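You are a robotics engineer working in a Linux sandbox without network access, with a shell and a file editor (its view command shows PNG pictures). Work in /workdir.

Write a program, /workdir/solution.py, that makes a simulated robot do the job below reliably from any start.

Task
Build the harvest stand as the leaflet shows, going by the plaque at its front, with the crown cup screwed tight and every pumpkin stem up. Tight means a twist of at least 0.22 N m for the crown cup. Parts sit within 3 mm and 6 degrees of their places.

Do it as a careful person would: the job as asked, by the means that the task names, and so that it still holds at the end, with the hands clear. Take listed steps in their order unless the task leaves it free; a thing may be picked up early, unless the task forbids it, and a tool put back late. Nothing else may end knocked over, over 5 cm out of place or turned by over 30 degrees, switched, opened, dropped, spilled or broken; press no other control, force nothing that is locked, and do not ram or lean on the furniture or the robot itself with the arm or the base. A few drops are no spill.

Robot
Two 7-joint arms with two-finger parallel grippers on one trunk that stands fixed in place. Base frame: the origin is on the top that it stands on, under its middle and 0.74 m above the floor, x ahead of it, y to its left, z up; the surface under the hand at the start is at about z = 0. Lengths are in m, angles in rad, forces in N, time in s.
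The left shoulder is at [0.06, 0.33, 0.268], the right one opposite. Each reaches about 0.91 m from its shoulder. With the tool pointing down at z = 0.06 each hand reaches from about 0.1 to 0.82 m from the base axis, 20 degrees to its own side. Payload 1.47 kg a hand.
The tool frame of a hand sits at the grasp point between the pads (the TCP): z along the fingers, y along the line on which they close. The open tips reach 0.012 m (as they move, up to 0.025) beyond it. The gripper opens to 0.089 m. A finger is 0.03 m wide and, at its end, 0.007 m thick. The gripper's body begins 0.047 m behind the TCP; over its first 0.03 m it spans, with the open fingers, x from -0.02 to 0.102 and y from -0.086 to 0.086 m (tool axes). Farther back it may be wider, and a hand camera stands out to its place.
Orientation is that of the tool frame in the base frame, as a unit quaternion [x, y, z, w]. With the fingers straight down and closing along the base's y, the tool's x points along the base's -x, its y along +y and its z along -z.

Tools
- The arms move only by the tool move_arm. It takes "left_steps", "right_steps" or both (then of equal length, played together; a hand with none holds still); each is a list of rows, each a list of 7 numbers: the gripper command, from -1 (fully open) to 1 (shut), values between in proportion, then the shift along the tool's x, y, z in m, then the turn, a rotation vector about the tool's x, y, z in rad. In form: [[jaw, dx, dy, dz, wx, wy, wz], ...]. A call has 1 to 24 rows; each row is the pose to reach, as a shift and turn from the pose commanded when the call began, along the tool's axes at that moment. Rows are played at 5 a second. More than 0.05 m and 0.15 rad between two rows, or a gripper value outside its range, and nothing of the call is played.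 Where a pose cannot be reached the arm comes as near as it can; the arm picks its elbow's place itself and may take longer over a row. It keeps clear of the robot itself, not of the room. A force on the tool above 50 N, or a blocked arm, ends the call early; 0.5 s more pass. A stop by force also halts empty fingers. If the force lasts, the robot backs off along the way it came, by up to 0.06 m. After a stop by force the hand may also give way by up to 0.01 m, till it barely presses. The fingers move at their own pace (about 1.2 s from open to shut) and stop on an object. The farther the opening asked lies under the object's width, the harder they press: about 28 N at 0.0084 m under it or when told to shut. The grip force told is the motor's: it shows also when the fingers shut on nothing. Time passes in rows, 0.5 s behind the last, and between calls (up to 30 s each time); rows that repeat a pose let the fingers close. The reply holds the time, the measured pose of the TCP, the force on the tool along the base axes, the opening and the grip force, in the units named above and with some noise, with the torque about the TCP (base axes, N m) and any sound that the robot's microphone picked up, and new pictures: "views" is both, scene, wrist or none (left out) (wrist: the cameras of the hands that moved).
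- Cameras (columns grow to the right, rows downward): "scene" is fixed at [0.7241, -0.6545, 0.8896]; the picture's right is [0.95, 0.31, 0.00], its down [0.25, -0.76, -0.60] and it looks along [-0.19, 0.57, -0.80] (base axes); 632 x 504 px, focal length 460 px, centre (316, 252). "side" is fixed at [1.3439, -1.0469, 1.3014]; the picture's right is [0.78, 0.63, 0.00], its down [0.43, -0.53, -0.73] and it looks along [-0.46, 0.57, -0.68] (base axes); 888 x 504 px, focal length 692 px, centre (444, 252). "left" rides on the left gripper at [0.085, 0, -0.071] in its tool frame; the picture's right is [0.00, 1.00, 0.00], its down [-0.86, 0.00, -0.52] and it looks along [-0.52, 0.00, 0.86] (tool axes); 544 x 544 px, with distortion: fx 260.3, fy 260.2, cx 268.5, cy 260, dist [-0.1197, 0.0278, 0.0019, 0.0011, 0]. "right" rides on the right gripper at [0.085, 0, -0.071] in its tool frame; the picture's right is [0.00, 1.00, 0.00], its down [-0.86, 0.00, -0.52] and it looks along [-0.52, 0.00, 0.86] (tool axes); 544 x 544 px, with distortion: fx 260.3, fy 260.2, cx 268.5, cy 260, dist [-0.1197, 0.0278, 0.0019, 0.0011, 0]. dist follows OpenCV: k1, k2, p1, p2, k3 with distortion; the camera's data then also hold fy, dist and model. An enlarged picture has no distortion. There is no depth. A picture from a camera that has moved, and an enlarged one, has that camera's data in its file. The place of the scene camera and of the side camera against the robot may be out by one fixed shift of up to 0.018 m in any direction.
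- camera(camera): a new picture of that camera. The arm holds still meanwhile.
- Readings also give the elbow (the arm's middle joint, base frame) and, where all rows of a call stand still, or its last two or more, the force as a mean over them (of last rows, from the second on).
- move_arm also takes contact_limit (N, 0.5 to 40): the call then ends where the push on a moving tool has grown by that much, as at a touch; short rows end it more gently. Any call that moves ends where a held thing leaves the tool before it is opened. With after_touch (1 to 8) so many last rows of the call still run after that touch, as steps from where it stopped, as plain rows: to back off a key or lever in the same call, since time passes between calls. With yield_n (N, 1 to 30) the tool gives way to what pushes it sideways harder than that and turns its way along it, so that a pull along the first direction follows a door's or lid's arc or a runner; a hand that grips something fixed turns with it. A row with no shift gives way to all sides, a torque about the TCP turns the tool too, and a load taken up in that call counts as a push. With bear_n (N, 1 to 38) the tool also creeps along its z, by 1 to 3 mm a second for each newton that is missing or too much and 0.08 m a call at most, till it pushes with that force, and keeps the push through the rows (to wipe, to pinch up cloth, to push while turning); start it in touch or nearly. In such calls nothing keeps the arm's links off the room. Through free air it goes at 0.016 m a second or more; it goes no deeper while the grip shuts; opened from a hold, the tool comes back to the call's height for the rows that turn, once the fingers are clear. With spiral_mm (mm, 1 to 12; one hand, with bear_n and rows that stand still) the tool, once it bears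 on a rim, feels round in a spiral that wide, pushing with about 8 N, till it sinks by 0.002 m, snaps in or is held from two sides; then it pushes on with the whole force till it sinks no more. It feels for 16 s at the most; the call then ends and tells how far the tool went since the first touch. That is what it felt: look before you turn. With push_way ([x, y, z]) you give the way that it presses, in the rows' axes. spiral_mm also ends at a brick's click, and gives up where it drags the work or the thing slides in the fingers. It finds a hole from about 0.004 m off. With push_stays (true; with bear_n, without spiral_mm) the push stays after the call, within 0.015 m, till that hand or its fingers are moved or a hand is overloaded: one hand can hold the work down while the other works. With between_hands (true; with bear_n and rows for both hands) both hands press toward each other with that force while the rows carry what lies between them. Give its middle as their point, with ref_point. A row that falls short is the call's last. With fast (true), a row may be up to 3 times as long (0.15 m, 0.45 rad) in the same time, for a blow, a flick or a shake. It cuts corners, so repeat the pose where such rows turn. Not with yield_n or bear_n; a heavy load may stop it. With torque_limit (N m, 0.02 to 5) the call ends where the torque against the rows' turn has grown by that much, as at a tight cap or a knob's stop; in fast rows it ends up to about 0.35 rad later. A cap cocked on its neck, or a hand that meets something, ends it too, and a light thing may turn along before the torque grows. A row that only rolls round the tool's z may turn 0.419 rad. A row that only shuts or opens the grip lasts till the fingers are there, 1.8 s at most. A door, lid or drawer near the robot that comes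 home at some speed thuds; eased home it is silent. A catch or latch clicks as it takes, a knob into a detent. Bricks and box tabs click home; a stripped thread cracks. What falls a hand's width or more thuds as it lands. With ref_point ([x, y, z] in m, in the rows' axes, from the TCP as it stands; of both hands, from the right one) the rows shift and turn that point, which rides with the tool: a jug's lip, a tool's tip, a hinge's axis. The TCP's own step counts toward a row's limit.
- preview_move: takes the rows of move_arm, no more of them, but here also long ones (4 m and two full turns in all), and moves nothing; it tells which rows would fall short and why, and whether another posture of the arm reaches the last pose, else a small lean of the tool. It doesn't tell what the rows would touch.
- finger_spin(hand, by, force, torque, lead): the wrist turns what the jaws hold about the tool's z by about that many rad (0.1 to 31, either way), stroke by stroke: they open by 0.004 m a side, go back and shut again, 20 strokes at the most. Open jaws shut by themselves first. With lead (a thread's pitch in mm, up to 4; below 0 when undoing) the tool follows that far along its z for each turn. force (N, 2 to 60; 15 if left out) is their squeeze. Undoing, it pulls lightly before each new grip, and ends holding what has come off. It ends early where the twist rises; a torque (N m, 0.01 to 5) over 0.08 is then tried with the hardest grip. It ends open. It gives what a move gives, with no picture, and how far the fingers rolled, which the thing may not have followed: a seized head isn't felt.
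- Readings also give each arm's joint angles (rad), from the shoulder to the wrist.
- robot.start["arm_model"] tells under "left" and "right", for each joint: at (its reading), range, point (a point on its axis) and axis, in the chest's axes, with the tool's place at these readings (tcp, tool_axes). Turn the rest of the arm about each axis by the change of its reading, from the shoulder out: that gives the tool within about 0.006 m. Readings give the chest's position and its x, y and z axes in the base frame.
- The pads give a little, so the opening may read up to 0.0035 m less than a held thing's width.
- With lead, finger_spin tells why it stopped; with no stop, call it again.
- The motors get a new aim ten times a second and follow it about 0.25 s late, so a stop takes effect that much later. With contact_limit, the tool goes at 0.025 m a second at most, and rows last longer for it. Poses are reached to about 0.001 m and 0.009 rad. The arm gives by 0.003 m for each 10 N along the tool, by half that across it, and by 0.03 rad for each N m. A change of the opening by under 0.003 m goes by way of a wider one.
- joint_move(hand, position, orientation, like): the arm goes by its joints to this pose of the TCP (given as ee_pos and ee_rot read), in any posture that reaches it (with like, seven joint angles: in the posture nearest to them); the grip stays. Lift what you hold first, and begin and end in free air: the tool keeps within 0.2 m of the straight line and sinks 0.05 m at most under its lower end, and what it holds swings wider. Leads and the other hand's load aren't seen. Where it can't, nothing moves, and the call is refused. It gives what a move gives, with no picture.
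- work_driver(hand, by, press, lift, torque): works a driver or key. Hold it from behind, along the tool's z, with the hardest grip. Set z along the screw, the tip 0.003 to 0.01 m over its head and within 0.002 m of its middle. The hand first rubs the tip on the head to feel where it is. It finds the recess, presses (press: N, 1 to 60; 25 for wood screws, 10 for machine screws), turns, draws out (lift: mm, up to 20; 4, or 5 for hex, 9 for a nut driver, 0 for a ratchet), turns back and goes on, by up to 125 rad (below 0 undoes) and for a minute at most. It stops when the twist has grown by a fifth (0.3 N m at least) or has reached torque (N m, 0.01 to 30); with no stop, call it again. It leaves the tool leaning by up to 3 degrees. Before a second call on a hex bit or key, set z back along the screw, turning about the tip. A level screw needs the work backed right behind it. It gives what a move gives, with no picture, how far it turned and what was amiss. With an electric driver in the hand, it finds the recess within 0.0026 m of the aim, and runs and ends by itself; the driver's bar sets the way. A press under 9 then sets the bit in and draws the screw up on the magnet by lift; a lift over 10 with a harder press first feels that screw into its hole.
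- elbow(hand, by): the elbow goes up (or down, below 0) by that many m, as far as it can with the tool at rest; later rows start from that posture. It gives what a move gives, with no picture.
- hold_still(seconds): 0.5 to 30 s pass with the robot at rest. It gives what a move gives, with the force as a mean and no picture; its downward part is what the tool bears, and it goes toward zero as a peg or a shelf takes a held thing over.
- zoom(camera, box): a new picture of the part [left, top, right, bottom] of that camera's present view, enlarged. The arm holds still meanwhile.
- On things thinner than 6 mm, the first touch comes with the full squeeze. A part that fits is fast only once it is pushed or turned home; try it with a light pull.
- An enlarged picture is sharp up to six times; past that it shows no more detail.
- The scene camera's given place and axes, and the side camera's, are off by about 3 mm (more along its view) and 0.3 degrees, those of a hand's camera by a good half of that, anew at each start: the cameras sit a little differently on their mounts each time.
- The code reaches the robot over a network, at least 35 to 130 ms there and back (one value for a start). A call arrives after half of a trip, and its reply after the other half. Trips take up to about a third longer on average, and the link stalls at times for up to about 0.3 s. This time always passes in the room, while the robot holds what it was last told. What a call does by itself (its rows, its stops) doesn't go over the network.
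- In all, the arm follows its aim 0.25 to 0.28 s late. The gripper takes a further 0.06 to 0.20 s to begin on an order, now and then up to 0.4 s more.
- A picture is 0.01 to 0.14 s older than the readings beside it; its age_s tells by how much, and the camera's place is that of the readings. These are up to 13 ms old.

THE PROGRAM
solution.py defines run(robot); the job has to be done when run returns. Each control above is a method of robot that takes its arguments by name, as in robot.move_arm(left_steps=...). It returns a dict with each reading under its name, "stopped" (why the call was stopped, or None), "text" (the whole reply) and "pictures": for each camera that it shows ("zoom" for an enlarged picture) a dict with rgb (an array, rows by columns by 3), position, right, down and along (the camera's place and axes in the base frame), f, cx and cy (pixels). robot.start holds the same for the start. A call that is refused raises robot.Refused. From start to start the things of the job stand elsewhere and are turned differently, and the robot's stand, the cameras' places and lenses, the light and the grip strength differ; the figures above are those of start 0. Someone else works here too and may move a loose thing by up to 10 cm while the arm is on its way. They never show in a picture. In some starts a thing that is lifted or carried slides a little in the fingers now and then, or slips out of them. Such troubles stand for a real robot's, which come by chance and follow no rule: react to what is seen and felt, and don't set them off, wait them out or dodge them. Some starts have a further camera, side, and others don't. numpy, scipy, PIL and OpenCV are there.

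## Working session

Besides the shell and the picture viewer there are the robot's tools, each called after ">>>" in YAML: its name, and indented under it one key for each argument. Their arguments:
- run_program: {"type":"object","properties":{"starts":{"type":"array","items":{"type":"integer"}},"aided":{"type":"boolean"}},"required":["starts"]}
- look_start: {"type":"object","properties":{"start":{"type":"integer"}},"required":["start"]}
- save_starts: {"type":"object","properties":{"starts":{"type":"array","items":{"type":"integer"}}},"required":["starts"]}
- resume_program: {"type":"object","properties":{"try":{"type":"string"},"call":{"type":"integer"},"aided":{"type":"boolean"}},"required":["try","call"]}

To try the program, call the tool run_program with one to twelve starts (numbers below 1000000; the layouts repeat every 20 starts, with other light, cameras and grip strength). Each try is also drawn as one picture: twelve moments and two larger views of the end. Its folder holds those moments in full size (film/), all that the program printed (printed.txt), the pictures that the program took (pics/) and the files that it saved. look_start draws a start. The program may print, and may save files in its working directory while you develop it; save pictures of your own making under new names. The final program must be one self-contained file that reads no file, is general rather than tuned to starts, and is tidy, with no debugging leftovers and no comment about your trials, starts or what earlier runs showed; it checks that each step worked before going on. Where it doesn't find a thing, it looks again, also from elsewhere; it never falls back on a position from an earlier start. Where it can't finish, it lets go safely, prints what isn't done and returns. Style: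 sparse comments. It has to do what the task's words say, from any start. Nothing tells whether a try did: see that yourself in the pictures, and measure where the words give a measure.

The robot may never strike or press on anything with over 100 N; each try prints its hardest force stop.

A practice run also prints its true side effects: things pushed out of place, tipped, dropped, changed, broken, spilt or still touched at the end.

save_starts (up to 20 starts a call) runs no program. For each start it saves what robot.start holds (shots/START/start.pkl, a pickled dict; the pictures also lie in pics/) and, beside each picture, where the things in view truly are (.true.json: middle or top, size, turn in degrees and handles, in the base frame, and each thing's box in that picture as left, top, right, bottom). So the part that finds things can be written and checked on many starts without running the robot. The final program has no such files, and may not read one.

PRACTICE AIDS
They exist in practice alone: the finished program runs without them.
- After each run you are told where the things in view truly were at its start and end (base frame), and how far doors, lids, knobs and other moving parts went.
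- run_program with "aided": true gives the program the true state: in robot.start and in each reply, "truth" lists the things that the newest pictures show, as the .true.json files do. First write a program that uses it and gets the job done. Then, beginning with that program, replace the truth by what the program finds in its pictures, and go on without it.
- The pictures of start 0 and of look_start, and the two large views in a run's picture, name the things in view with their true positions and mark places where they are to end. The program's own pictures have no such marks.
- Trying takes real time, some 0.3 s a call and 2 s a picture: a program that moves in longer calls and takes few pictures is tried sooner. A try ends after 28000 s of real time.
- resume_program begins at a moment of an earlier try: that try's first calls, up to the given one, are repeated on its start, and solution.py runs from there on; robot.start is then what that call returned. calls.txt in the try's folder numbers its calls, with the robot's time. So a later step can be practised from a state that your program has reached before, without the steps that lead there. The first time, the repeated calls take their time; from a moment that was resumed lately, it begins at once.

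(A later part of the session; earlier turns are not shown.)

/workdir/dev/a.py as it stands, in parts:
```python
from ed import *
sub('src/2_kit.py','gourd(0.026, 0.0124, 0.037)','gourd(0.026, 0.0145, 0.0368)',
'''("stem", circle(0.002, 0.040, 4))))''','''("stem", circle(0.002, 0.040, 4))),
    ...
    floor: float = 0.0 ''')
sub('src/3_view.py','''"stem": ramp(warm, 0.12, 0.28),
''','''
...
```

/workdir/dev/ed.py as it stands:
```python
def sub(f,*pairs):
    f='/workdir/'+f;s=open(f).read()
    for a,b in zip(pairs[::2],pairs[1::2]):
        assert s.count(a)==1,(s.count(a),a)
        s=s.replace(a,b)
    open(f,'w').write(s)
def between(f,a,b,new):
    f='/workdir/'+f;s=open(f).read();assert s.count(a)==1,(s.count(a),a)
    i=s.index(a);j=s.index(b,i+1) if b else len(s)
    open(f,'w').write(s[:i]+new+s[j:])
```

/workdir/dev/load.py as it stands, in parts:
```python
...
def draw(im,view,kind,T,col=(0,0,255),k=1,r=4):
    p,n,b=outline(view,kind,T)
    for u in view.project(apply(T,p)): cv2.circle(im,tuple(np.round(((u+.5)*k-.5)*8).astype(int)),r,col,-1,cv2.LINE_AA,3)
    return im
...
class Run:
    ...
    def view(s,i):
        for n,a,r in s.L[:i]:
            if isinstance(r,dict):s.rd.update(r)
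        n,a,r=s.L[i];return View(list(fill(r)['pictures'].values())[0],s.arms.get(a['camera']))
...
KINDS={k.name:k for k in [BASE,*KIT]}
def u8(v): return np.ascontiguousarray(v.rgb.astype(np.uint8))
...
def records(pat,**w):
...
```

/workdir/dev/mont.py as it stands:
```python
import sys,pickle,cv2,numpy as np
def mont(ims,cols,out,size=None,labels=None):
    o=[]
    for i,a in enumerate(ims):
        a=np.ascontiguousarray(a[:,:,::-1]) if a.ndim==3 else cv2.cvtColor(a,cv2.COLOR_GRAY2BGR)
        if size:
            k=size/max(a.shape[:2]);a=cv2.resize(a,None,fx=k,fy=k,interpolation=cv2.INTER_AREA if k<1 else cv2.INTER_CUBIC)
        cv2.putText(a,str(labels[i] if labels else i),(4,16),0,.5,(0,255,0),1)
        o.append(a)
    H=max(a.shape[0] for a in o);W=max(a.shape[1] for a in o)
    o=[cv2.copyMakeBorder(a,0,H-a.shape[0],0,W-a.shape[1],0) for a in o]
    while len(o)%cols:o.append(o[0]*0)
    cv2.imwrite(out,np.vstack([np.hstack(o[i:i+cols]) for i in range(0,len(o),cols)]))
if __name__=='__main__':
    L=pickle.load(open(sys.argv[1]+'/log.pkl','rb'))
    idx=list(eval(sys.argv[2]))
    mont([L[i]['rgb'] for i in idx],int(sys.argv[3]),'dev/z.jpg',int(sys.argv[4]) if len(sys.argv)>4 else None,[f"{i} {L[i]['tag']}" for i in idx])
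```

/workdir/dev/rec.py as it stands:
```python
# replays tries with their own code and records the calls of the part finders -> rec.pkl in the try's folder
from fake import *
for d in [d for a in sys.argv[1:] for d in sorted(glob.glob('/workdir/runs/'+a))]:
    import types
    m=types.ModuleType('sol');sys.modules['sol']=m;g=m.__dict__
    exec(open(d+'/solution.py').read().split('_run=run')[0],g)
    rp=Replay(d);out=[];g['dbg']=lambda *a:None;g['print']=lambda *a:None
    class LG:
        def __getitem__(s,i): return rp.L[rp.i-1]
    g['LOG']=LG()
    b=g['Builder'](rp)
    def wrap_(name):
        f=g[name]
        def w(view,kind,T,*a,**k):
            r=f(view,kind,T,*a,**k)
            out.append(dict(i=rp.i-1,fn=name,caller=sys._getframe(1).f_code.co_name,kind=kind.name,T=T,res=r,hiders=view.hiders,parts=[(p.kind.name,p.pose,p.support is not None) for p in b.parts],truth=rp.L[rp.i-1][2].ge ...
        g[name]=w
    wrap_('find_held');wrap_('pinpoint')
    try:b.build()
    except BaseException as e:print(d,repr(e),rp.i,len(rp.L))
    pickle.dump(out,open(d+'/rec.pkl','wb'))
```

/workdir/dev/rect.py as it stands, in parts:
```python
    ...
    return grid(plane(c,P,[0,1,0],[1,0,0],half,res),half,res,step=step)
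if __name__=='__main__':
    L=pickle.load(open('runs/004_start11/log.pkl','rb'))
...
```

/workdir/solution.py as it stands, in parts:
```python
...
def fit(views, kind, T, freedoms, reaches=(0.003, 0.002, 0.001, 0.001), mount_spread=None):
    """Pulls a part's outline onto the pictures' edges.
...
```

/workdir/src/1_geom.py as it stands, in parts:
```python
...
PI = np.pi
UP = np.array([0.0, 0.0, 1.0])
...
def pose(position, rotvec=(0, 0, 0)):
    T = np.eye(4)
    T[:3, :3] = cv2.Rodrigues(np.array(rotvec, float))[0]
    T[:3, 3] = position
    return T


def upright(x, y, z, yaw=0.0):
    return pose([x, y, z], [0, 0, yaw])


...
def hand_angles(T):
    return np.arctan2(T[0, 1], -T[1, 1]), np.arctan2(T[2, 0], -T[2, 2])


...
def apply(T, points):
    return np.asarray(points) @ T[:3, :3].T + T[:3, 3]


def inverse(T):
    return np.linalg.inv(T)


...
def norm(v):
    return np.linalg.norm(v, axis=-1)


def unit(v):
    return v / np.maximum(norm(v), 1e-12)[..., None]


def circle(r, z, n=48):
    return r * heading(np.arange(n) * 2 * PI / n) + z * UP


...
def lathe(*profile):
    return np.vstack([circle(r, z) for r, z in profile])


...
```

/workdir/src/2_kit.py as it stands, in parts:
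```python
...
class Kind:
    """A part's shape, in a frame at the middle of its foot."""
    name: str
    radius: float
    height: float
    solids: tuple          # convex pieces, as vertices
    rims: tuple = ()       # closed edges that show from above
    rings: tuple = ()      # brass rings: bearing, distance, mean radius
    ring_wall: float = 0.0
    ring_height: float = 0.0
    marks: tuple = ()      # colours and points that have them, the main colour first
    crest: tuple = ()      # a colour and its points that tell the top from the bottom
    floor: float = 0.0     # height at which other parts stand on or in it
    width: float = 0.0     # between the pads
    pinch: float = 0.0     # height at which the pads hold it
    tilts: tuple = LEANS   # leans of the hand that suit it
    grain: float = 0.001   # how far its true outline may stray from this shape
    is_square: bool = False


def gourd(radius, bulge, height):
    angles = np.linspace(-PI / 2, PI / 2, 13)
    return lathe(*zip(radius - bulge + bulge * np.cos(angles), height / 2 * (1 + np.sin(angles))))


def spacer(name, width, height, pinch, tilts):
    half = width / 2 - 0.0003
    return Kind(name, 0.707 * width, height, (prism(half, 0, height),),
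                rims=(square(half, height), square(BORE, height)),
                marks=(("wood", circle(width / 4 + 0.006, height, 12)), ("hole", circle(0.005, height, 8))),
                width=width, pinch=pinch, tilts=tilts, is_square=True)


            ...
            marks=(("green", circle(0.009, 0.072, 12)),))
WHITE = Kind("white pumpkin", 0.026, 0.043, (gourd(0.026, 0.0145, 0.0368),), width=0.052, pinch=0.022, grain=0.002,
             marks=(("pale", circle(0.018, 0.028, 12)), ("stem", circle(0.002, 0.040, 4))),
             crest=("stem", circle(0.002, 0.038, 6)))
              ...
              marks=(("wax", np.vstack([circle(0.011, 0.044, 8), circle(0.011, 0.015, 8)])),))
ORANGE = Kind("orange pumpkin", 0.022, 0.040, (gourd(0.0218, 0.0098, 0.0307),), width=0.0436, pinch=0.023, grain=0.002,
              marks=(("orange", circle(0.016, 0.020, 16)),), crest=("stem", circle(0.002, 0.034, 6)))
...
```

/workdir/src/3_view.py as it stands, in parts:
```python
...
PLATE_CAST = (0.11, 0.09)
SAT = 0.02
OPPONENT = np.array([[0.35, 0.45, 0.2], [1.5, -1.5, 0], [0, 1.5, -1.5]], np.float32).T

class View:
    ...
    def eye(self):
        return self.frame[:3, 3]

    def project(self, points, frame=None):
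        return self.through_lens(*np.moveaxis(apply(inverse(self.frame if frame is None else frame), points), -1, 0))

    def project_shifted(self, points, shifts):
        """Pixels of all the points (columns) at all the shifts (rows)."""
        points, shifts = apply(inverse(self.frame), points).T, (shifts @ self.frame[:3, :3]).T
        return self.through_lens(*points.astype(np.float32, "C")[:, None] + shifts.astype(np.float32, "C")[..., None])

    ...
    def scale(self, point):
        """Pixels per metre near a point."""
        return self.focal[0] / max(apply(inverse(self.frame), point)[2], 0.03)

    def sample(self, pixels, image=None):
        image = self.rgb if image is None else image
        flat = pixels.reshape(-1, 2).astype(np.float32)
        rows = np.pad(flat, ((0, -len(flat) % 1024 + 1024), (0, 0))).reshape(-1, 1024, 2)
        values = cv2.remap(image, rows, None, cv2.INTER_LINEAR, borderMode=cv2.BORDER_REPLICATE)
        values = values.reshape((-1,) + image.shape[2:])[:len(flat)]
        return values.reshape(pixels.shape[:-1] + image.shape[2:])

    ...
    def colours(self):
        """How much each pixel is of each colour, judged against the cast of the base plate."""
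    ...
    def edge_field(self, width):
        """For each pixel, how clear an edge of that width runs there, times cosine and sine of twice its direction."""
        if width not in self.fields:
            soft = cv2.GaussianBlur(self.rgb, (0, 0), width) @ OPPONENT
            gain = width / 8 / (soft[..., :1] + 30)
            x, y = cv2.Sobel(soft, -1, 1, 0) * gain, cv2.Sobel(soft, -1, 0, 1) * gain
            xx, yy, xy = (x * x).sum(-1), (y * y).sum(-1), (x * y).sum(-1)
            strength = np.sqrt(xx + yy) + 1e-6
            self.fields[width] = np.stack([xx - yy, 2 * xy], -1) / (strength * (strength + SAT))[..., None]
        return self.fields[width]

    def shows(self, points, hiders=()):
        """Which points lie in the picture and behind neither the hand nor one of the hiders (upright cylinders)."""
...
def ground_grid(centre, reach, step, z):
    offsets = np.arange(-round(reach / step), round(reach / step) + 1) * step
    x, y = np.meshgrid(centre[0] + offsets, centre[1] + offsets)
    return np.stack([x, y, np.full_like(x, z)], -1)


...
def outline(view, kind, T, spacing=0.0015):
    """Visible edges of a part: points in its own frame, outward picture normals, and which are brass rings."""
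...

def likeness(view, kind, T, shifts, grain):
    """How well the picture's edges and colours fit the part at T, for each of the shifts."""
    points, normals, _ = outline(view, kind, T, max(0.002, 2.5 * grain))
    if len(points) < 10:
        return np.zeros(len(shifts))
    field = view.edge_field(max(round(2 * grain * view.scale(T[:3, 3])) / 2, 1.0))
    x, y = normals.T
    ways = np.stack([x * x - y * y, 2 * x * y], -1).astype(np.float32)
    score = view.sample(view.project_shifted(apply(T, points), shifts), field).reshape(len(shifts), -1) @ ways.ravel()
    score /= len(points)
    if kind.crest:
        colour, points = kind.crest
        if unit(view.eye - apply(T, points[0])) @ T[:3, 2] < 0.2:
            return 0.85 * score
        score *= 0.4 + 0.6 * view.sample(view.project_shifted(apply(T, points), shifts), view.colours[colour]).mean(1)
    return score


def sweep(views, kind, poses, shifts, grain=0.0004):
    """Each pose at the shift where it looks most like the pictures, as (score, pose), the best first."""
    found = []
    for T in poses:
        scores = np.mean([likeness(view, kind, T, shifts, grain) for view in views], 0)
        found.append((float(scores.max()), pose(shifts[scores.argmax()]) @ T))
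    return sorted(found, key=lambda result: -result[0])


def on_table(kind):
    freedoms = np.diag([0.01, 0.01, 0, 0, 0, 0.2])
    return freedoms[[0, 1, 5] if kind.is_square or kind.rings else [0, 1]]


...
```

View /workdir/start0/pics/000_scene.png

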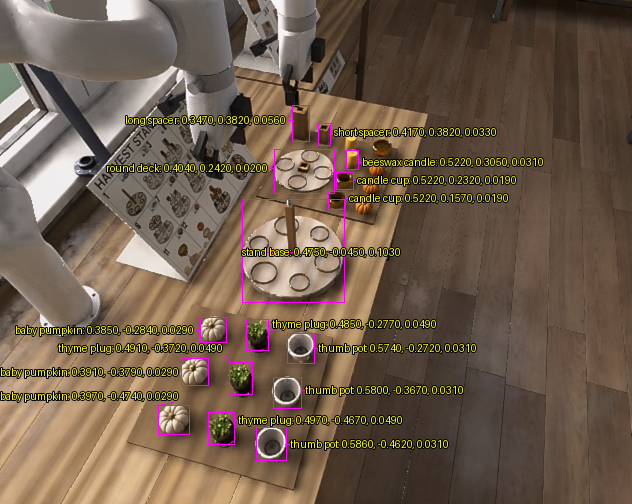

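View /workdir/dev/z.jpg

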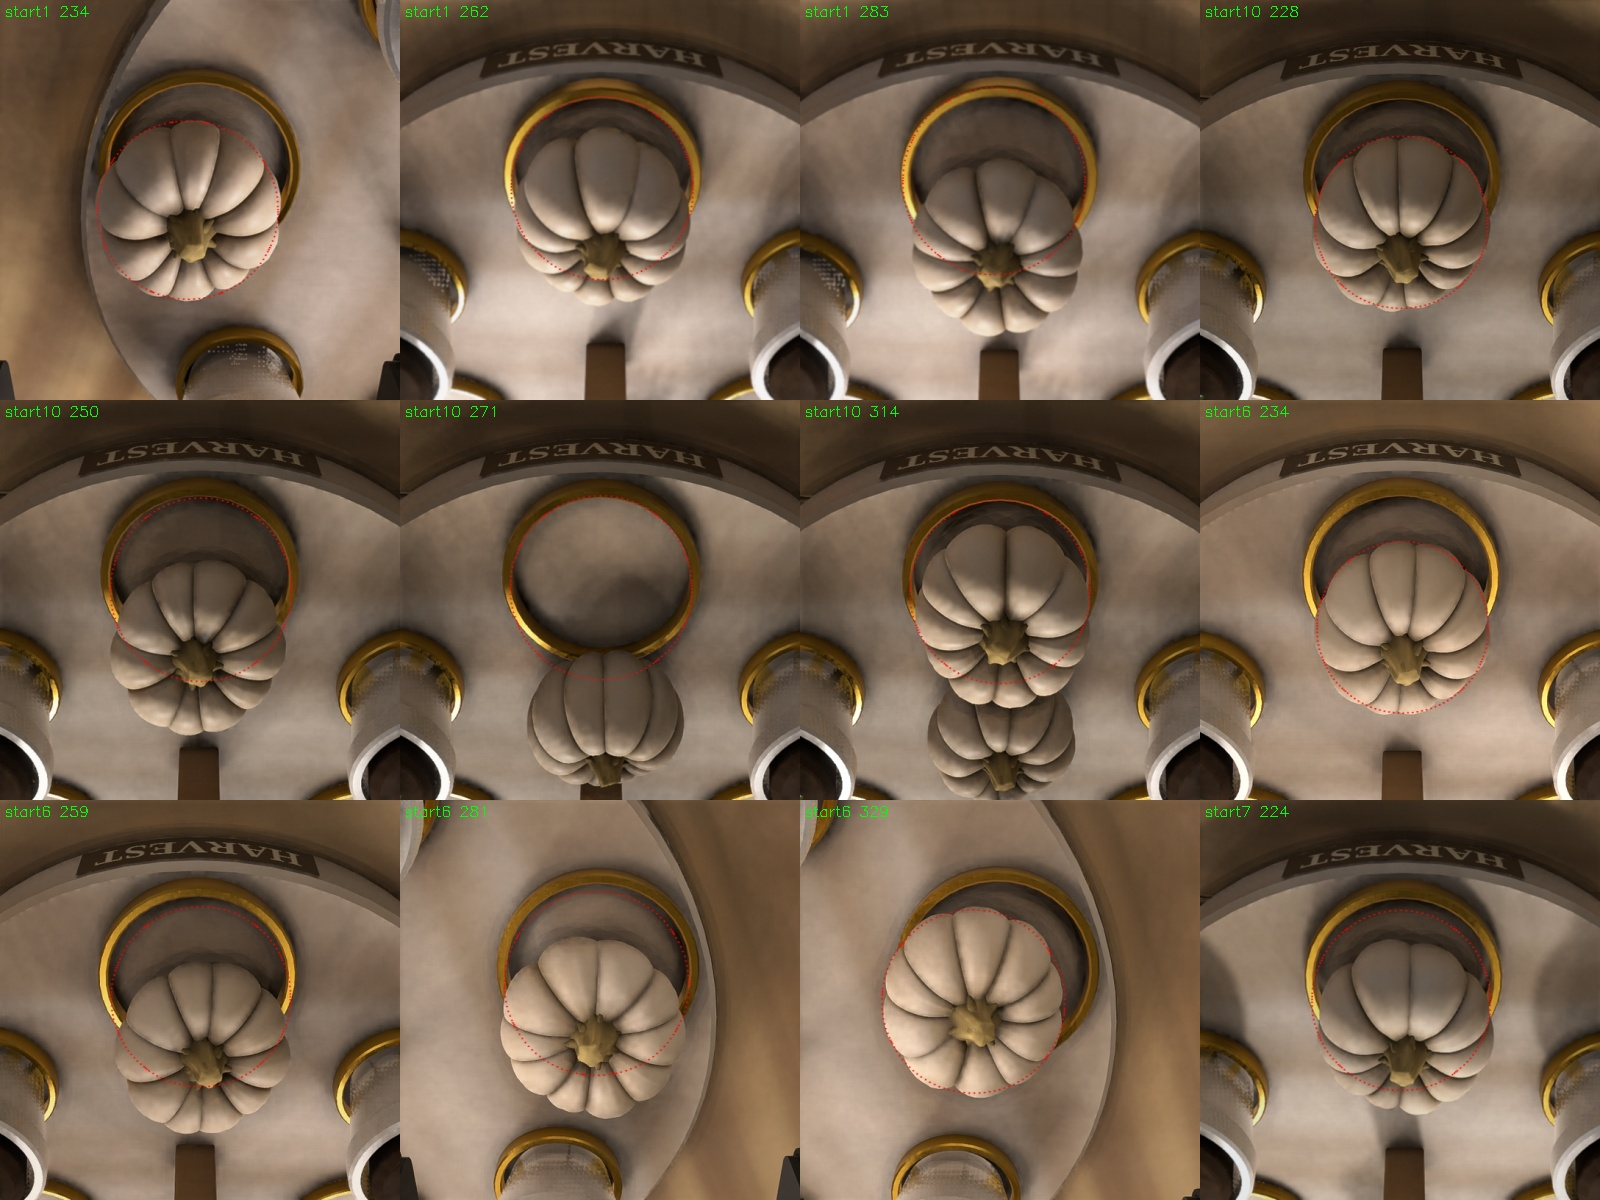

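```bash
cd /workdir/dev && cat > t3.py <<'E'
from load import *
def ribs_of(radius,bulge,height,n=96,lo=0.0,hi=1.75,m=8,sink=0.0015):
    a=np.linspace(lo,hi,m)
    return np.stack([circle(radius-bulge+(bulge-sink)*np.cos(t),height/2+(height/2-sink)*np.sin(t),n) for t in a],1)
def ribscore(view,ribs,T,shifts,grain=0.0004,p=3):
    P=apply(T,ribs)
    x,y=np.moveaxis(unit(np.gradient(view.project(P),axis=1)),-1,0)
    nrm=np.cross(np.gradient(P,axis=0),np.gradient(P,axis=1))
    vis=(np.sum(unit(nrm)*unit(view.eye-P),-1)>0.25)&view.shows(P)
    ways=(-np.stack([x*x-y*y,2*x*y],-1)*vis[...,None]).astype(np.float32)
    field=view.edge_field(max(round(2*grain*view.scale(T[:3,3]))/2,1.0))
    s=view.sample(view.project_shifted(P.reshape(-1,3),shifts),field).reshape(len(shifts),*P.shape[:2],2)
    s=np.einsum('smlk,mlk->sm',s,ways)/P.shape[1]
    return np.mean(np.maximum(s,0)**p,1)**(1/p)
if __name__=='__main__':
  ims=[];lab=[];RB=ribs_of(.026,.0145,.0368)
  for e in records('018_*',kind='white pumpkin'):
    t=e['true'];v=e['view'];foot=np.array(t['centre'])-[0,0,t['size'][2]/2]
    if t['tilt']>4:continue
    T0=upright(*foot);G=ground_grid([0,0],.01,.0005,0.);sh=G.reshape(-1,3)
    t0=time.time();r=ribscore(v,RB,T0,sh);t1=time.time()
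    l=likeness(v,WHITE,T0,sh,.0004)
    print(e['run'],e['i'],e['caller'],sh[r.argmax()][:2]*1000,r.max().round(2),sh[l.argmax()][:2]*1000,l.max().round(2),sh[(l*r).argmax()][:2]*1000,round(t1-t0,2))
    if e['caller']=='misfit':
      for m in (r,l):ims.append(cv2.resize((255*np.clip(m/m.max(),0,1)**2).reshape(G.shape[:2]).astype(np.uint8),(200,200)));lab.append(e['i'])
  mont(ims,8,'/workdir/dev/z.jpg',200,lab)
E
python3 t3.py
```

```text
018_start1 217 pick [ 0. -1.] 0.37 [-1.5  0. ] 0.52 [ 0. -1.] 0.08
018_start1 221 measure_held [ 1. -1.] 0.32 [-0.5 -0.5] 0.44 [-0.5 -0.5] 0.05
018_start1 227 measure_held [-1.  -1.5] 0.33 [-0.5 -1. ] 0.38 [-0.5 -1. ] 0.04
018_start1 229 measure_held [ 1. -2.] 0.33 [ 8.5 -5. ] 0.38 [-1. -1.] 0.04
018_start1 234 misfit [ 1. -1.] 0.35 [-0.5 -1.5] 0.4 [-0.5 -1.5] 0.05
018_start1 243 pick [ 2.5 -1. ] 0.34 [0.5 0. ] 0.5 [0.5 0. ] 0.04
018_start1 247 measure_held [-0.5  1. ] 0.3 [-0.5 -1.5] 0.49 [-0.5 -1.5] 0.04
018_start1 252 measure_held [0. 1.] 0.31 [-0.5  0.5] 0.5 [-0.5  0.5] 0.04
018_start1 254 measure_held [0.5 0.5] 0.31 [8. 7.] 0.43 [ 0.  -0.5] 0.04
018_start1 262 misfit [ 0. -1.] 0.35 [6.5 6.5] 0.45 [0.5 0.5] 0.04
018_start1 266 pick [-0.5  0. ] 0.36 [-0.5 -1. ] 0.53 [-0.5 -1. ] 0.04
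018_start1 270 measure_held [1.5 2.5] 0.3 [-0.5 -0.5] 0.52 [-0.5 -0.5] 0.04
018_start1 275 measure_held [0.  0.5] 0.3 [-1. -1.] 0.5 [-1. -1.] 0.05
018_start1 277 measure_held [3.  5.5] 0.3 [-0.5  0. ] 0.48 [-0.5  0. ] 0.05
018_start10 210 pick [ 0.5 -2.5] 0.39 [-0.5  0. ] 0.52 [-0.5  0. ] 0.04
018_start10 214 measure_held [-1. -3.] 0.34 [0. 1.] 0.5 [-0.5 -1. ] 0.04
018_start10 220 measure_held [3.5 0. ] 0.32 [ 1.  -1.5] 0.51 [ 1.  -1.5] 0.04
018_start10 222 measure_held [ 0.  -3.5] 0.33 [ 0. -1.] 0.47 [ 0. -1.] 0.04
018_start10 228 misfit [ 0.5 -1. ] 0.35 [ 0. -1.] 0.44 [ 0. -1.] 0.04
018_start10 232 pick [ 0.5 -1. ] 0.35 [-0.5 -1. ] 0.52 [ 0. -1.] 0.04
018_start10 236 measure_held [1.5 3. ] 0.31 [-1. -1.] 0.61 [-1. -1.] 0.04
018_start10 241 measure_held [2.5 3. ] 0.31 [-0.5 -0.5] 0.58 [-0.5 -0.5] 0.04
018_start10 243 measure_held [3. 3.] 0.33 [-1.  -1.5] 0.56 [-1.5 -1.5] 0.04
018_start10 286 pick [ 1.5 -1.5] 0.36 [ 0.  -0.5] 0.49 [ 0.  -0.5] 0.07
018_start10 290 measure_held [-0.5  0.5] 0.3 [-3.  -2.5] 0.43 [ 0.  -0.5] 0.04
018_start10 296 measure_held [0.  1.5] 0.31 [1. 0.] 0.49 [1. 0.] 0.05
018_start10 298 measure_held [2. 4.] 0.31 [ 1.  -0.5] 0.43 [ 1.5 -0.5] 0.05
018_start6 213 pick [ 0.5 -2.5] 0.38 [-1.  -1.5] 0.5 [-1.  0.] 0.04
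018_start6 217 measure_held [ 1.  -2.5] 0.34 [0.5 1.5] 0.46 [ 0.5 -0.5] 0.04
018_start6 223 measure_held [ 0.5 -3. ] 0.32 [-1.5  0. ] 0.53 [-2.  0.] 0.04
018_start6 225 measure_held [ 1.  -1.5] 0.33 [ 0. -1.] 0.44 [ 0.5 -1. ] 0.04
018_start6 234 misfit [ 1.5 -2.5] 0.34 [ 0. -1.] 0.44 [ 0. -1.] 0.04
018_start6 237 pick [ 2.5 -2.5] 0.35 [ 0. -1.] 0.48 [ 1. -1.] 0.04
018_start6 241 measure_held [ 3.5 -3. ] 0.3 [ 0. -1.] 0.55 [-0.5 -0.5] 0.04
018_start6 246 measure_held [ 3.5 -2.5] 0.32 [-0.5 -0.5] 0.53 [-0.5 -0.5] 0.04
018_start6 248 measure_held [ 4.5 -2. ] 0.31 [-0.5  0. ] 0.52 [0. 0.] 0.04
018_start6 268 measure_held [-0.5 -0.5] 0.31 [ 0.  -1.5] 0.44 [ 0.  -1.5] 0.04
018_start6 273 measure_held [-1.  0.] 0.3 [-0.5 -1. ] 0.43 [-0.5 -1. ] 0.04
018_start6 275 measure_held [2. 0.] 0.3 [-0.5 -0.5] 0.43 [-0.5 -0.5] 0.04
018_start6 329 misfit [ 0.5 -0.5] 0.36 [ 0.5 -0.5] 0.52 [ 0.5 -0.5] 0.06
018_start7 206 pick [-0.5 -0.5] 0.36 [-0.5  0.5] 0.57 [-0.5  0.5] 0.04
018_start7 210 measure_held [0. 3.] 0.3 [-0.5 -2. ] 0.47 [0.  0.5] 0.03
018_start7 216 measure_held [0.  2.5] 0.3 [-0.5  1. ] 0.49 [-0.5  1. ] 0.03
018_start7 218 measure_held [ 1.5 -1. ] 0.3 [0.  0.5] 0.43 [0.5 0.5] 0.04
018_start7 224 misfit [ 1.5 -1. ] 0.35 [8. 2.] 0.41 [0.5 0.5] 0.04
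018_start7 228 pick [ 1.  -0.5] 0.36 [0. 0.] 0.49 [0. 0.] 0.04
018_start7 232 measure_held [ 3. -3.] 0.32 [-0.5  0.5] 0.52 [-0.5  0.5] 0.03
018_start7 237 measure_held [ 3.5 -5. ] 0.31 [0.  0.5] 0.58 [0.  0.5] 0.03
018_start7 239 measure_held [0. 2.] 0.32 [-0.5  0.5] 0.54 [-0.5  1. ] 0.04
018_start7 298 pick [1. 0.] 0.36 [-0.5  0.5] 0.55 [-0.5  0.5] 0.04
018_start7 302 measure_held [0. 2.] 0.29 [-1. -1.] 0.45 [0.5 0. ] 0.04
018_start7 308 measure_held [5.5 0.5] 0.29 [-0.5  0.5] 0.48 [0.5 0.5] 0.04
018_start7 310 measure_held [1.  2.5] 0.28 [0.5 0.5] 0.46 [0.5 0.5] 0.05
018_start7 315 misfit [ 0.5 -0.5] 0.35 [6. 1.] 0.62 [0. 0.] 0.05
018_start9 215 pick [-2.  -1.5] 0.34 [-1. -1.] 0.54 [-1. -1.] 0.03
018_start9 219 measure_held [0. 1.] 0.31 [ 0.5 -1.5] 0.4 [-0.5 -2. ] 0.03
018_start9 225 measure_held [1.5 0.5] 0.31 [ 0.  -0.5] 0.58 [ 0.  -0.5] 0.03
018_start9 227 measure_held [3.  0.5] 0.31 [-1.  0.] 0.44 [-1. -1.] 0.03
018_start9 234 misfit [0.5 0. ] 0.33 [-0.5  0. ] 0.48 [-0.5  0. ] 0.03
018_start9 238 pick [0.5 1. ] 0.34 [0. 0.] 0.5 [0. 0.] 0.03
018_start9 242 measure_held [3.5 4. ] 0.32 [-1.5  0.5] 0.5 [-1.5  0.5] 0.03
018_start9 247 measure_held [ 1.5 -4.5] 0.32 [-1.  -0.5] 0.6 [-1.  -0.5] 0.03
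018_start9 249 measure_held [ 1. -3.] 0.32 [-0.5  0. ] 0.52 [0. 0.] 0.03
018_start9 290 pick [-1.   0.5] 0.36 [-1.   0.5] 0.5 [-1.   0.5] 0.03
018_start9 294 measure_held [-1.  3.] 0.31 [1.  0.5] 0.44 [1.  0.5] 0.03
018_start9 300 measure_held [0.5 3. ] 0.32 [-0.5  0. ] 0.49 [ 0.  -0.5] 0.03
018_start9 302 measure_held [ 1.5 -1. ] 0.32 [ 0.5 -1. ] 0.43 [ 1.5 -1. ] 0.04
018_start9 319 pick [ 0. -1.] 0.36 [-1.  0.] 0.51 [-0.5  0.5] 0.04
018_start9 323 measure_held [-1. -2.] 0.32 [-0.5  0. ] 0.54 [-0.5  0.5] 0.05
018_start9 329 measure_held [2.5 1. ] 0.32 [0.  0.5] 0.55 [0.5 0.5] 0.06
```

View /workdir/dev/z.jpg

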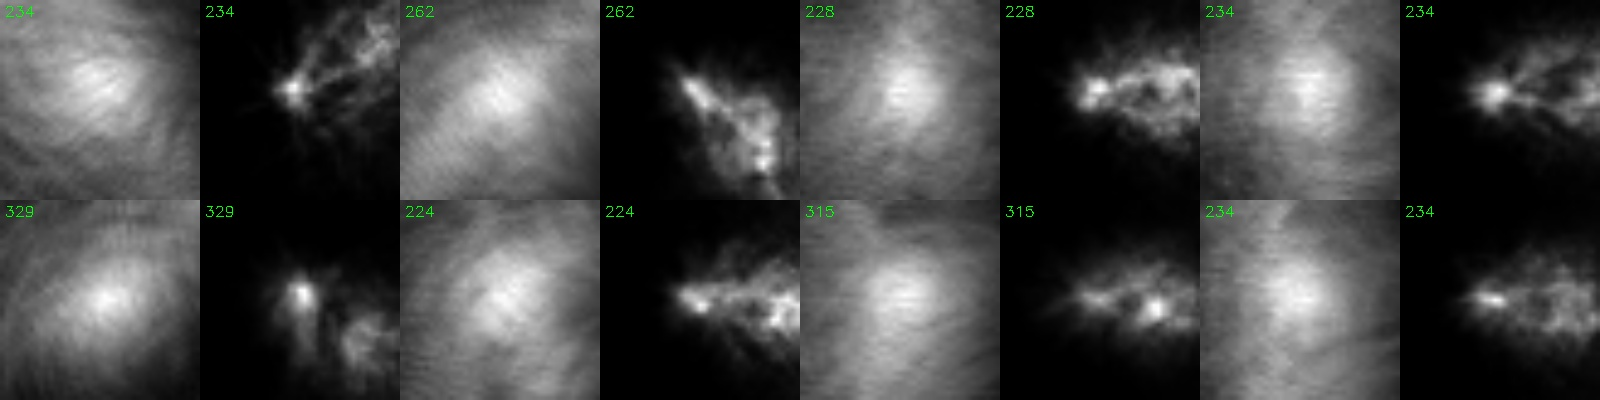

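```bash
cd /workdir/dev && cat > t4.py <<'E'
from t3 import *
from collections import defaultdict
out=defaultdict(list)
RB=ribs_of(.026,.0145,.0368,48);RB2=ribs_of(.026,.0145,.0368,48,0.5,1.85)
for e in records('018_*',kind='white pumpkin'):
    t=e['true'];v=e['view'];foot=np.array(t['centre'])-[0,0,t['size'][2]/2]
    if t['tilt']>4:continue
    T0=upright(*foot,hand_angles(v.tool)[0]);G=ground_grid([0,0],.01,.0005,0.);sh=G.reshape(-1,3)
    L={g:likeness(v,WHITE,T0,sh,g) for g in(.0004,.0008)}
    for nm,r in(('p3',ribscore(v,RB,T0,sh)),('p1',ribscore(v,RB,T0,sh,p=1)),('p1in',ribscore(v,RB2,T0,sh,p=1)),('p2in',ribscore(v,RB2,T0,sh,p=2))):
      for g,l in L.items():
       for k in(1,2):
        s=l*r**k;near=norm(sh)<.003;b=sh[s.argmax()]
        T,m=fit([v],WHITE,pose(b)@T0,on_table(WHITE),(.002,)*3)
        T2,m=fit([v],WHITE,pose(b)@T0,on_table(WHITE),(.001,)*2)
        out[nm,g,k].append(np.r_[s[near].max()/s[~near].max(),b@T0[:3,:2]*1000,(inverse(T0)@T)[:2,3]*1000,(inverse(T0)@T2)[:2,3]*1000,m])
for k,a in out.items():
    a=np.array(a);print(k,np.sort(a[:,0])[:3],'mean',a[:,1:].mean(0),'sd',a[:,1:].std(0),'max',np.abs(a[:,1:7]).max(0))
E
python3 t4.py
```

```text
('p3', 0.0004, 1) [1.1  1.11 1.12] mean [-0.21 -0.27 -0.23 -0.19 -0.17 -0.24  0.62] sd [0.69 0.73 0.46 0.56 0.48 0.62 0.06] max [1.98 2.   1.59 1.71 1.49 1.6 ]
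('p3', 0.0004, 2) [1.02 1.07 1.09] mean [-0.07 -0.26 -0.22 -0.19 -0.13 -0.22  0.61] sd [0.67 0.84 0.46 0.56 0.47 0.66 0.07] max [1.8  2.   1.59 1.71 1.47 1.71]
('p3', 0.0008, 1) [0.96 1.04 1.04] mean [-0.39 -0.28 -0.21 -0.19 -0.2  -0.22  0.6 ] sd [1.01 0.83 0.57 0.58 0.69 0.69 0.07] max [3.45 2.12 2.58 1.7  3.26 2.06]
('p3', 0.0008, 2) [1.01 1.03 1.03] mean [-0.18 -0.18 -0.22 -0.15 -0.17 -0.17  0.6 ] sd [0.83 1.01 0.47 0.59 0.56 0.76 0.07] max [1.8  2.12 1.59 1.71 1.47 2.06]
('p1', 0.0004, 1) [0.99 1.06 1.06] mean [-0.17 -0.32 -0.2  -0.21 -0.09 -0.28  0.62] sd [0.94 0.71 0.57 0.59 0.69 0.65 0.06] max [2.94 1.73 2.78 1.71 2.91 1.62]
('p1', 0.0004, 2) [0.94 0.95 1.  ] mean [ 0.24 -0.33 -0.17 -0.21  0.12 -0.28  0.61] sd [1.15 0.75 0.64 0.61 0.94 0.67 0.07] max [3.45 1.97 2.78 1.71 4.06 1.88]
('p1', 0.0008, 1) [0.95 0.98 0.99] mean [-0.32 -0.18 -0.19 -0.17 -0.1  -0.18  0.6 ] sd [1.17 0.79 0.58 0.63 0.78 0.67 0.07] max [2.95 1.78 2.78 1.7  2.91 1.62]
('p1', 0.0008, 2) [0.89 0.93 0.97] mean [ 0.18 -0.32 -0.16 -0.2   0.09 -0.26  0.59] sd [1.34 0.81 0.65 0.61 0.89 0.67 0.08] max [3.4  2.05 2.78 1.71 3.07 1.71]
('p1in', 0.0004, 1) [1.05 1.05 1.08] mean [-0.14 -0.26 -0.23 -0.18 -0.09 -0.21  0.62] sd [0.74 0.66 0.46 0.57 0.57 0.6  0.06] max [2.05 1.73 1.59 1.71 2.22 1.6 ]
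('p1in', 0.0004, 2) [1.04 1.05 1.06] mean [ 0.08 -0.33 -0.23 -0.19 -0.05 -0.24  0.62] sd [0.83 0.69 0.46 0.55 0.58 0.6  0.06] max [2.05 1.78 1.59 1.71 2.22 1.6 ]
('p1in', 0.0008, 1) [0.96 0.96 0.96] mean [-0.05 -0.46 -0.11 -0.24  0.12 -0.36  0.58] sd [1.44 0.8  0.75 0.62 1.09 0.69 0.07] max [3.92 2.61 3.56 1.78 3.69 2.11]
('p1in', 0.0008, 2) [0.88 0.91 0.92] mean [ 0.39 -0.6  -0.   -0.25  0.33 -0.43  0.58] sd [1.6  0.84 0.96 0.67 1.29 0.76 0.08] max [4.92 2.66 4.4  2.27 4.77 2.29]
('p2in', 0.0004, 1) [1.05 1.05 1.06] mean [-0.12 -0.23 -0.23 -0.17 -0.08 -0.18  0.62] sd [0.67 0.71 0.46 0.59 0.55 0.64 0.06] max [1.96 1.73 1.55 1.71 2.22 1.6 ]
('p2in', 0.0004, 2) [0.95 1.01 1.05] mean [ 0.07 -0.3  -0.19 -0.18 -0.   -0.23  0.62] sd [0.8  0.77 0.55 0.59 0.66 0.66 0.06] max [2.99 1.97 2.28 1.71 2.97 1.71]
('p2in', 0.0008, 1) [0.95 0.98 0.99] mean [-0.29 -0.27 -0.13 -0.19 -0.03 -0.23  0.59] sd [1.27 0.82 0.74 0.64 0.93 0.71 0.07] max [3.45 2.13 3.56 1.78 3.26 1.91]
('p2in', 0.0008, 2) [0.89 0.91 0.99] mean [ 0.26 -0.45 -0.06 -0.19  0.24 -0.33  0.59] sd [1.25 0.94 0.81 0.64 1.06 0.74 0.08] max [3.61 2.86 3.53 1.73 3.75 2.62]
```

```bash
cd /workdir/dev && cat > e.py <<'E'
from ed import *
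sub('src/3_view.py','SAT = 0.02\n','','(strength + SAT)','(strength + 0.02)')
sub('src/2_kit.py','''    crest: tuple = ()      # a colour and its points that tell the top from the bottom
''','''    crest: tuple = ()      # a colour and its points that tell the top from the bottom
    ribs: tuple = ()       # meridians along which creases may run
''')
between('src/2_kit.py','def gourd(','def spacer(','''def pumpkin(name, radius, bulge, height, stem, pinch, marks):
    def profile(angles, sink):
        return zip(radius - bulge + (bulge - sink) * np.cos(angles), height / 2 + (height / 2 - sink) * np.sin(angles))

    ribs = np.stack([circle(r, z) for r, z in profile(np.linspace(-1.75, 1.75, 15), 0.0015)], 1)
    return Kind(name, radius, height + stem, (lathe(*profile(np.linspace(-PI / 2, PI / 2, 13), 0.0)),),
                marks=marks, crest=("stem", circle(0.002, height + stem / 3, 6)), ribs=tuple(ribs),
                width=2 * radius, pinch=pinch, grain=0.002)


''')
between('src/2_kit.py','WHITE = Kind','LONG = ','''WHITE = pumpkin("white pumpkin", 0.026, 0.0145, 0.0368, 0.006, 0.022,
                (("pale", circle(0.018, 0.028, 12)), ("stem", circle(0.002, 0.040, 4))))
''')
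between('src/2_kit.py','ORANGE = Kind','SHORT = ','''ORANGE = pumpkin("orange pumpkin", 0.0218, 0.0098, 0.0307, 0.009, 0.023, (("orange", circle(0.016, 0.020, 16)),))
''')
between('src/3_view.py','def likeness(','def sweep(','''def doubled(directions):
    x, y = np.moveaxis(directions, -1, 0)
    return np.stack([x * x - y * y, 2 * x * y], -1).astype(np.float32)


def creasing(view, field, ribs, shifts):
    """How clearly creases run along some of a pumpkin's meridians, for each of the shifts."""
    outward = unit(np.cross(np.gradient(ribs, axis=0), np.gradient(ribs, axis=1)))
    seen = (np.sum(outward * unit(view.eye - ribs), -1) > 0.25) & view.shows(ribs)
    across = -doubled(unit(np.gradient(view.project(ribs), axis=1)))[seen]
    edges = np.sum(view.sample(view.project_shifted(ribs[seen], shifts), field) * across, -1)
    along_ribs = edges @ np.eye(len(ribs), dtype=np.float32)[np.nonzero(seen)[0]] / 8
    return np.cbrt(np.mean(np.maximum(along_ribs, 0) ** 3, 1)) / 0.35


def likeness(view, kind, T, shifts, grain):
    """How well the picture's edges and colours fit the part at T, for each of the shifts."""
    points, normals, _ = outline(view, kind, T, max(0.002, 2.5 * grain))
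    if len(points) < 10:
        return np.zeros(len(shifts))
    field = view.edge_field(max(round(2 * grain * view.scale(T[:3, 3])) / 2, 1.0))
    edges = view.sample(view.project_shifted(apply(T, points), shifts), field)
    score = edges.reshape(len(shifts), -1) @ doubled(normals).ravel() / len(points)
    if kind.ribs:
        score *= creasing(view, field, apply(T, kind.ribs), shifts)
    if kind.crest:
        colour, points = kind.crest
        if unit(view.eye - apply(T, points[0])) @ T[:3, 2] < 0.2:
            return 0.85 * score
        score *= 0.4 + 0.6 * view.sample(view.project_shifted(apply(T, points), shifts), view.colours[colour]).mean(1)
    return score


''')
E
python3 e.py; python3 rec.py '011_*' 2>&1 | tail -3; cat > t5.py <<'E'
from load import *
from collections import defaultdict
rng=np.random.default_rng(0);out=defaultdict(list)
def ratio(view,kind,T):
    ray = unit(apply(inverse(T), view.eye) - kind.height / 2 * UP) * [1, 0, 1]
    across = np.cross(ray, [0, 1, 0])
    depths, pivots = np.arange(-3, 4) * 0.002, np.arange(-2, 3) * 0.06
    if kind.ribs:depths,pivots=[0.],[0.]
    shifts = np.array([a * across + b * ray for a in np.arange(-14, 15) * 0.0007 for b in depths])
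    poses = [T @ pose(kind.pinch * UP, [0, pivot, 0]) @ pose(-kind.pinch * UP) for pivot in pivots]
    s1, T1 = sweep([view], kind, poses, shifts @ T[:3, :3].T)[0]
    s0,_=sweep([view],kind,[T],ground_grid([0,0],.001,.0005,0.).reshape(-1,3)@T[:3,:3].T)[0]
    return s0/s1,s1
for e in records('018_*',fn='find_held'):
    t=e['true'];K=KINDS[e['kind']];v=e['view']
    if t['tilt']>3 or norm((t['centre']-e['T'][:3,3])[:2])>.02:continue
    foot=np.array(t['centre'])-[0,0,t['size'][2]/2]
    T0=upright(*foot,hand_angles(v.tool)[0])
    out[e['kind']].append([ratio(v,K,T0)[1]]+[ratio(v,K,T0@P)[0] for P in(np.eye(4),pose([.002,0,0]),pose([-.002,0,0]),pose([.003,0,0]),pose([0,0,.003]),pose([0,0,.005]),pose(K.pinch*UP,[0,.12,0])@pose(-K.pinch*UP))])
for k in sorted(out):
    a=np.array(out[k]);print(k,len(a));print(np.percentile(a,[0,10,50,90,100],axis=0))
E
python3 t5.py
```

```text
    f=g[name]
      ~^^^^^^
KeyError: 'find_held'
thumb pot 52
[[0.49 0.8  0.39 0.49 0.37 0.37 0.29 0.5 ]
 [0.56 0.94 0.59 0.56 0.49 0.43 0.34 0.54]
 [0.64 1.04 0.78 0.68 0.62 0.57 0.42 0.66]
 [0.69 1.2  0.98 0.93 0.76 0.7  0.59 0.76]
 [0.73 1.34 1.18 1.08 0.85 0.78 0.76 0.79]]
thyme plug 45
[[0.39 0.76 0.35 0.82 0.33 0.67 0.65 0.59]
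 [0.41 0.87 0.43 0.9  0.35 0.75 0.71 0.65]
 [0.53 1.05 0.57 1.05 0.51 0.93 0.82 0.85]
 [0.68 1.43 0.79 1.46 0.72 1.21 1.08 1.11]
 [0.7  1.59 0.88 1.58 0.81 1.46 1.26 1.23]]
white pumpkin 43
[[0.25 0.94 0.72 0.66 0.49 0.33 0.07 0.97]
 [0.31 1.01 0.85 0.78 0.78 0.4  0.2  1.  ]
 [0.37 1.1  1.06 0.97 0.96 0.58 0.37 1.1 ]
 [0.43 1.35 1.25 1.25 1.3  0.84 0.58 1.24]
 [0.48 1.61 1.57 1.68 1.46 1.1  0.93 1.92]]
```

```bash
cd /workdir/dev && cat > t6.py <<'E'
from load import *
ims=[];lab=[]
for e in records('018_start[67]',kind='thyme plug'):
    t=e['true'];K=KINDS[e['kind']];v=e['view']
    foot=np.array(t['centre'])-[0,0,t['size'][2]/2]
    T0=upright(*foot,hand_angles(v.tool)[0])
    print(e['run'],e['i'],e['caller'],t['tilt'],t['size'],(inverse(T0)@e['T'])[:3,3]*1000,(inverse(T0)@e['res'][0])[:3,3]*1000,round(e['res'][1],2))
    im=u8(v);draw(im,v,K,T0,(255,0,0),r=6);ims.append(im);lab.append(e['caller']+' %d'%e['i'])
mont(ims[:2]+ims[3:5]+ims[15:17]+ims[18:20],4,'/workdir/dev/z.jpg',480,lab[:2]+lab[3:5]+lab[15:17]+lab[18:20])
E
python3 t6.py
```

```text
018_start6 143 pick 0 [0.042, 0.043, 0.081] [ 2.55 -0.41 -0.5 ] [-0.94 -0.29 -0.5 ] 0.79
018_start6 147 measure_held 0 [0.042, 0.043, 0.081] [-0.67  0.34  0.61] [-2.71  0.68 -0.6 ] 0.94
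018_start6 153 measure_held 2 [0.042, 0.043, 0.081] [-1.92 -0.32 -0.76] [-1.96 -0.36 -0.7 ] 0.91
018_start6 155 measure_held 2 [0.042, 0.043, 0.081] [-1.22  0.08 -0.74] [-1.17  0.06 -0.69] 0.94
018_start6 162 misfit 0 [0.042, 0.043, 0.081] [-1.79  0.15 -0.5 ] [-0.55  0.16 -0.5 ] 0.82
018_start6 167 pick 0 [0.042, 0.043, 0.081] [ 5.03 -1.87 -0.5 ] [ 0.31 -0.77 -0.5 ] 0.81
018_start6 171 measure_held 2 [0.042, 0.043, 0.081] [ 0.79 -1.3  -0.54] [-1.42 -0.74 -1.61] 0.73
018_start6 176 measure_held 2 [0.042, 0.043, 0.081] [-1.02 -0.99 -1.88] [-1.22 -0.99 -1.91] 0.76
018_start6 178 measure_held 3 [0.042, 0.043, 0.081] [-1.52 -1.18 -1.41] [-1.47 -1.17 -1.31] 0.75
018_start6 186 misfit 0 [0.042, 0.043, 0.081] [-1.14 -1.73 -0.5 ] [ 0.33 -0.66 -0.5 ] 0.8
018_start6 191 pick 0 [0.042, 0.043, 0.081] [ 2.67 -0.84 -0.5 ] [-0.82 -0.64 -0.5 ] 0.84
018_start6 195 measure_held 2 [0.042, 0.043, 0.081] [-0.28 -0.81 -0.06] [-1.94 -0.53 -0.44] 0.82
018_start6 200 measure_held 2 [0.042, 0.043, 0.081] [-0.04 -0.8   0.03] [ 0.89 -0.67  2.49] 0.73
018_start6 202 measure_held 3 [0.042, 0.043, 0.081] [ 1.03 -0.21  2.08] [-0.06 -0.22 -0.96] 0.71
018_start6 208 misfit 0 [0.042, 0.043, 0.081] [-0.74 -0.56 -0.5 ] [-0.4  -0.95 -0.5 ] 0.8
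018_start7 141 pick 0 [0.042, 0.043, 0.081] [ 3.4  -0.01 -0.5 ] [-0.3 -0.1 -0.5] 0.76
018_start7 145 measure_held 0 [0.042, 0.043, 0.081] [-0.37  0.87 -0.19] [-2.89  0.93 -0.9 ] 0.92
018_start7 151 measure_held 2 [0.042, 0.043, 0.081] [-1.57  0.29 -0.93] [-1.8   0.23 -1.22] 0.95
018_start7 153 measure_held 2 [0.042, 0.043, 0.081] [-1.61  0.14 -1.46] [-1.51  0.16 -1.23] 0.92
018_start7 158 misfit 0 [0.042, 0.043, 0.081] [-2.05  0.53 -0.5 ] [-0.69  0.41 -0.5 ] 0.72
018_start7 163 pick 0 [0.042, 0.043, 0.081] [ 2.73 -0.16 -0.5 ] [-0.36 -0.03 -0.5 ] 0.79
018_start7 167 measure_held 1 [0.042, 0.043, 0.081] [-0.35 -0.4   0.03] [-2.92 -0.57 -1.02] 0.92
018_start7 173 measure_held 2 [0.042, 0.043, 0.081] [-1.22 -1.45 -0.81] [-1.14 -1.44 -0.71] 0.93
018_start7 175 measure_held 2 [0.042, 0.043, 0.081] [-1.17 -1.56 -1.6 ] [-1.12 -1.56 -1.48] 0.92
018_start7 180 misfit 0 [0.042, 0.043, 0.081] [-0.02 -0.79 -0.5 ] [-0.04 -0.5  -0.5 ] 0.72
018_start7 185 pick 0 [0.042, 0.043, 0.081] [ 2.68 -0.16 -0.5 ] [-0.73 -0.1  -0.5 ] 0.77
018_start7 189 measure_held 1 [0.042, 0.043, 0.081] [-0.39 -0.54 -0.11] [-2.61 -0.44 -0.5 ] 0.79
018_start7 194 measure_held 2 [0.042, 0.043, 0.081] [-1.17 -0.77 -0.15] [-1.14 -0.72 -0.01] 0.8
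018_start7 196 measure_held 3 [0.042, 0.043, 0.081] [-1.42 -0.11 -0.83] [-1.33 -0.15 -0.61] 0.79
018_start7 201 misfit 0 [0.042, 0.043, 0.081] [-0.81  0.94 -0.5 ] [ 0.56 -0.49 -0.5 ] 0.76
```

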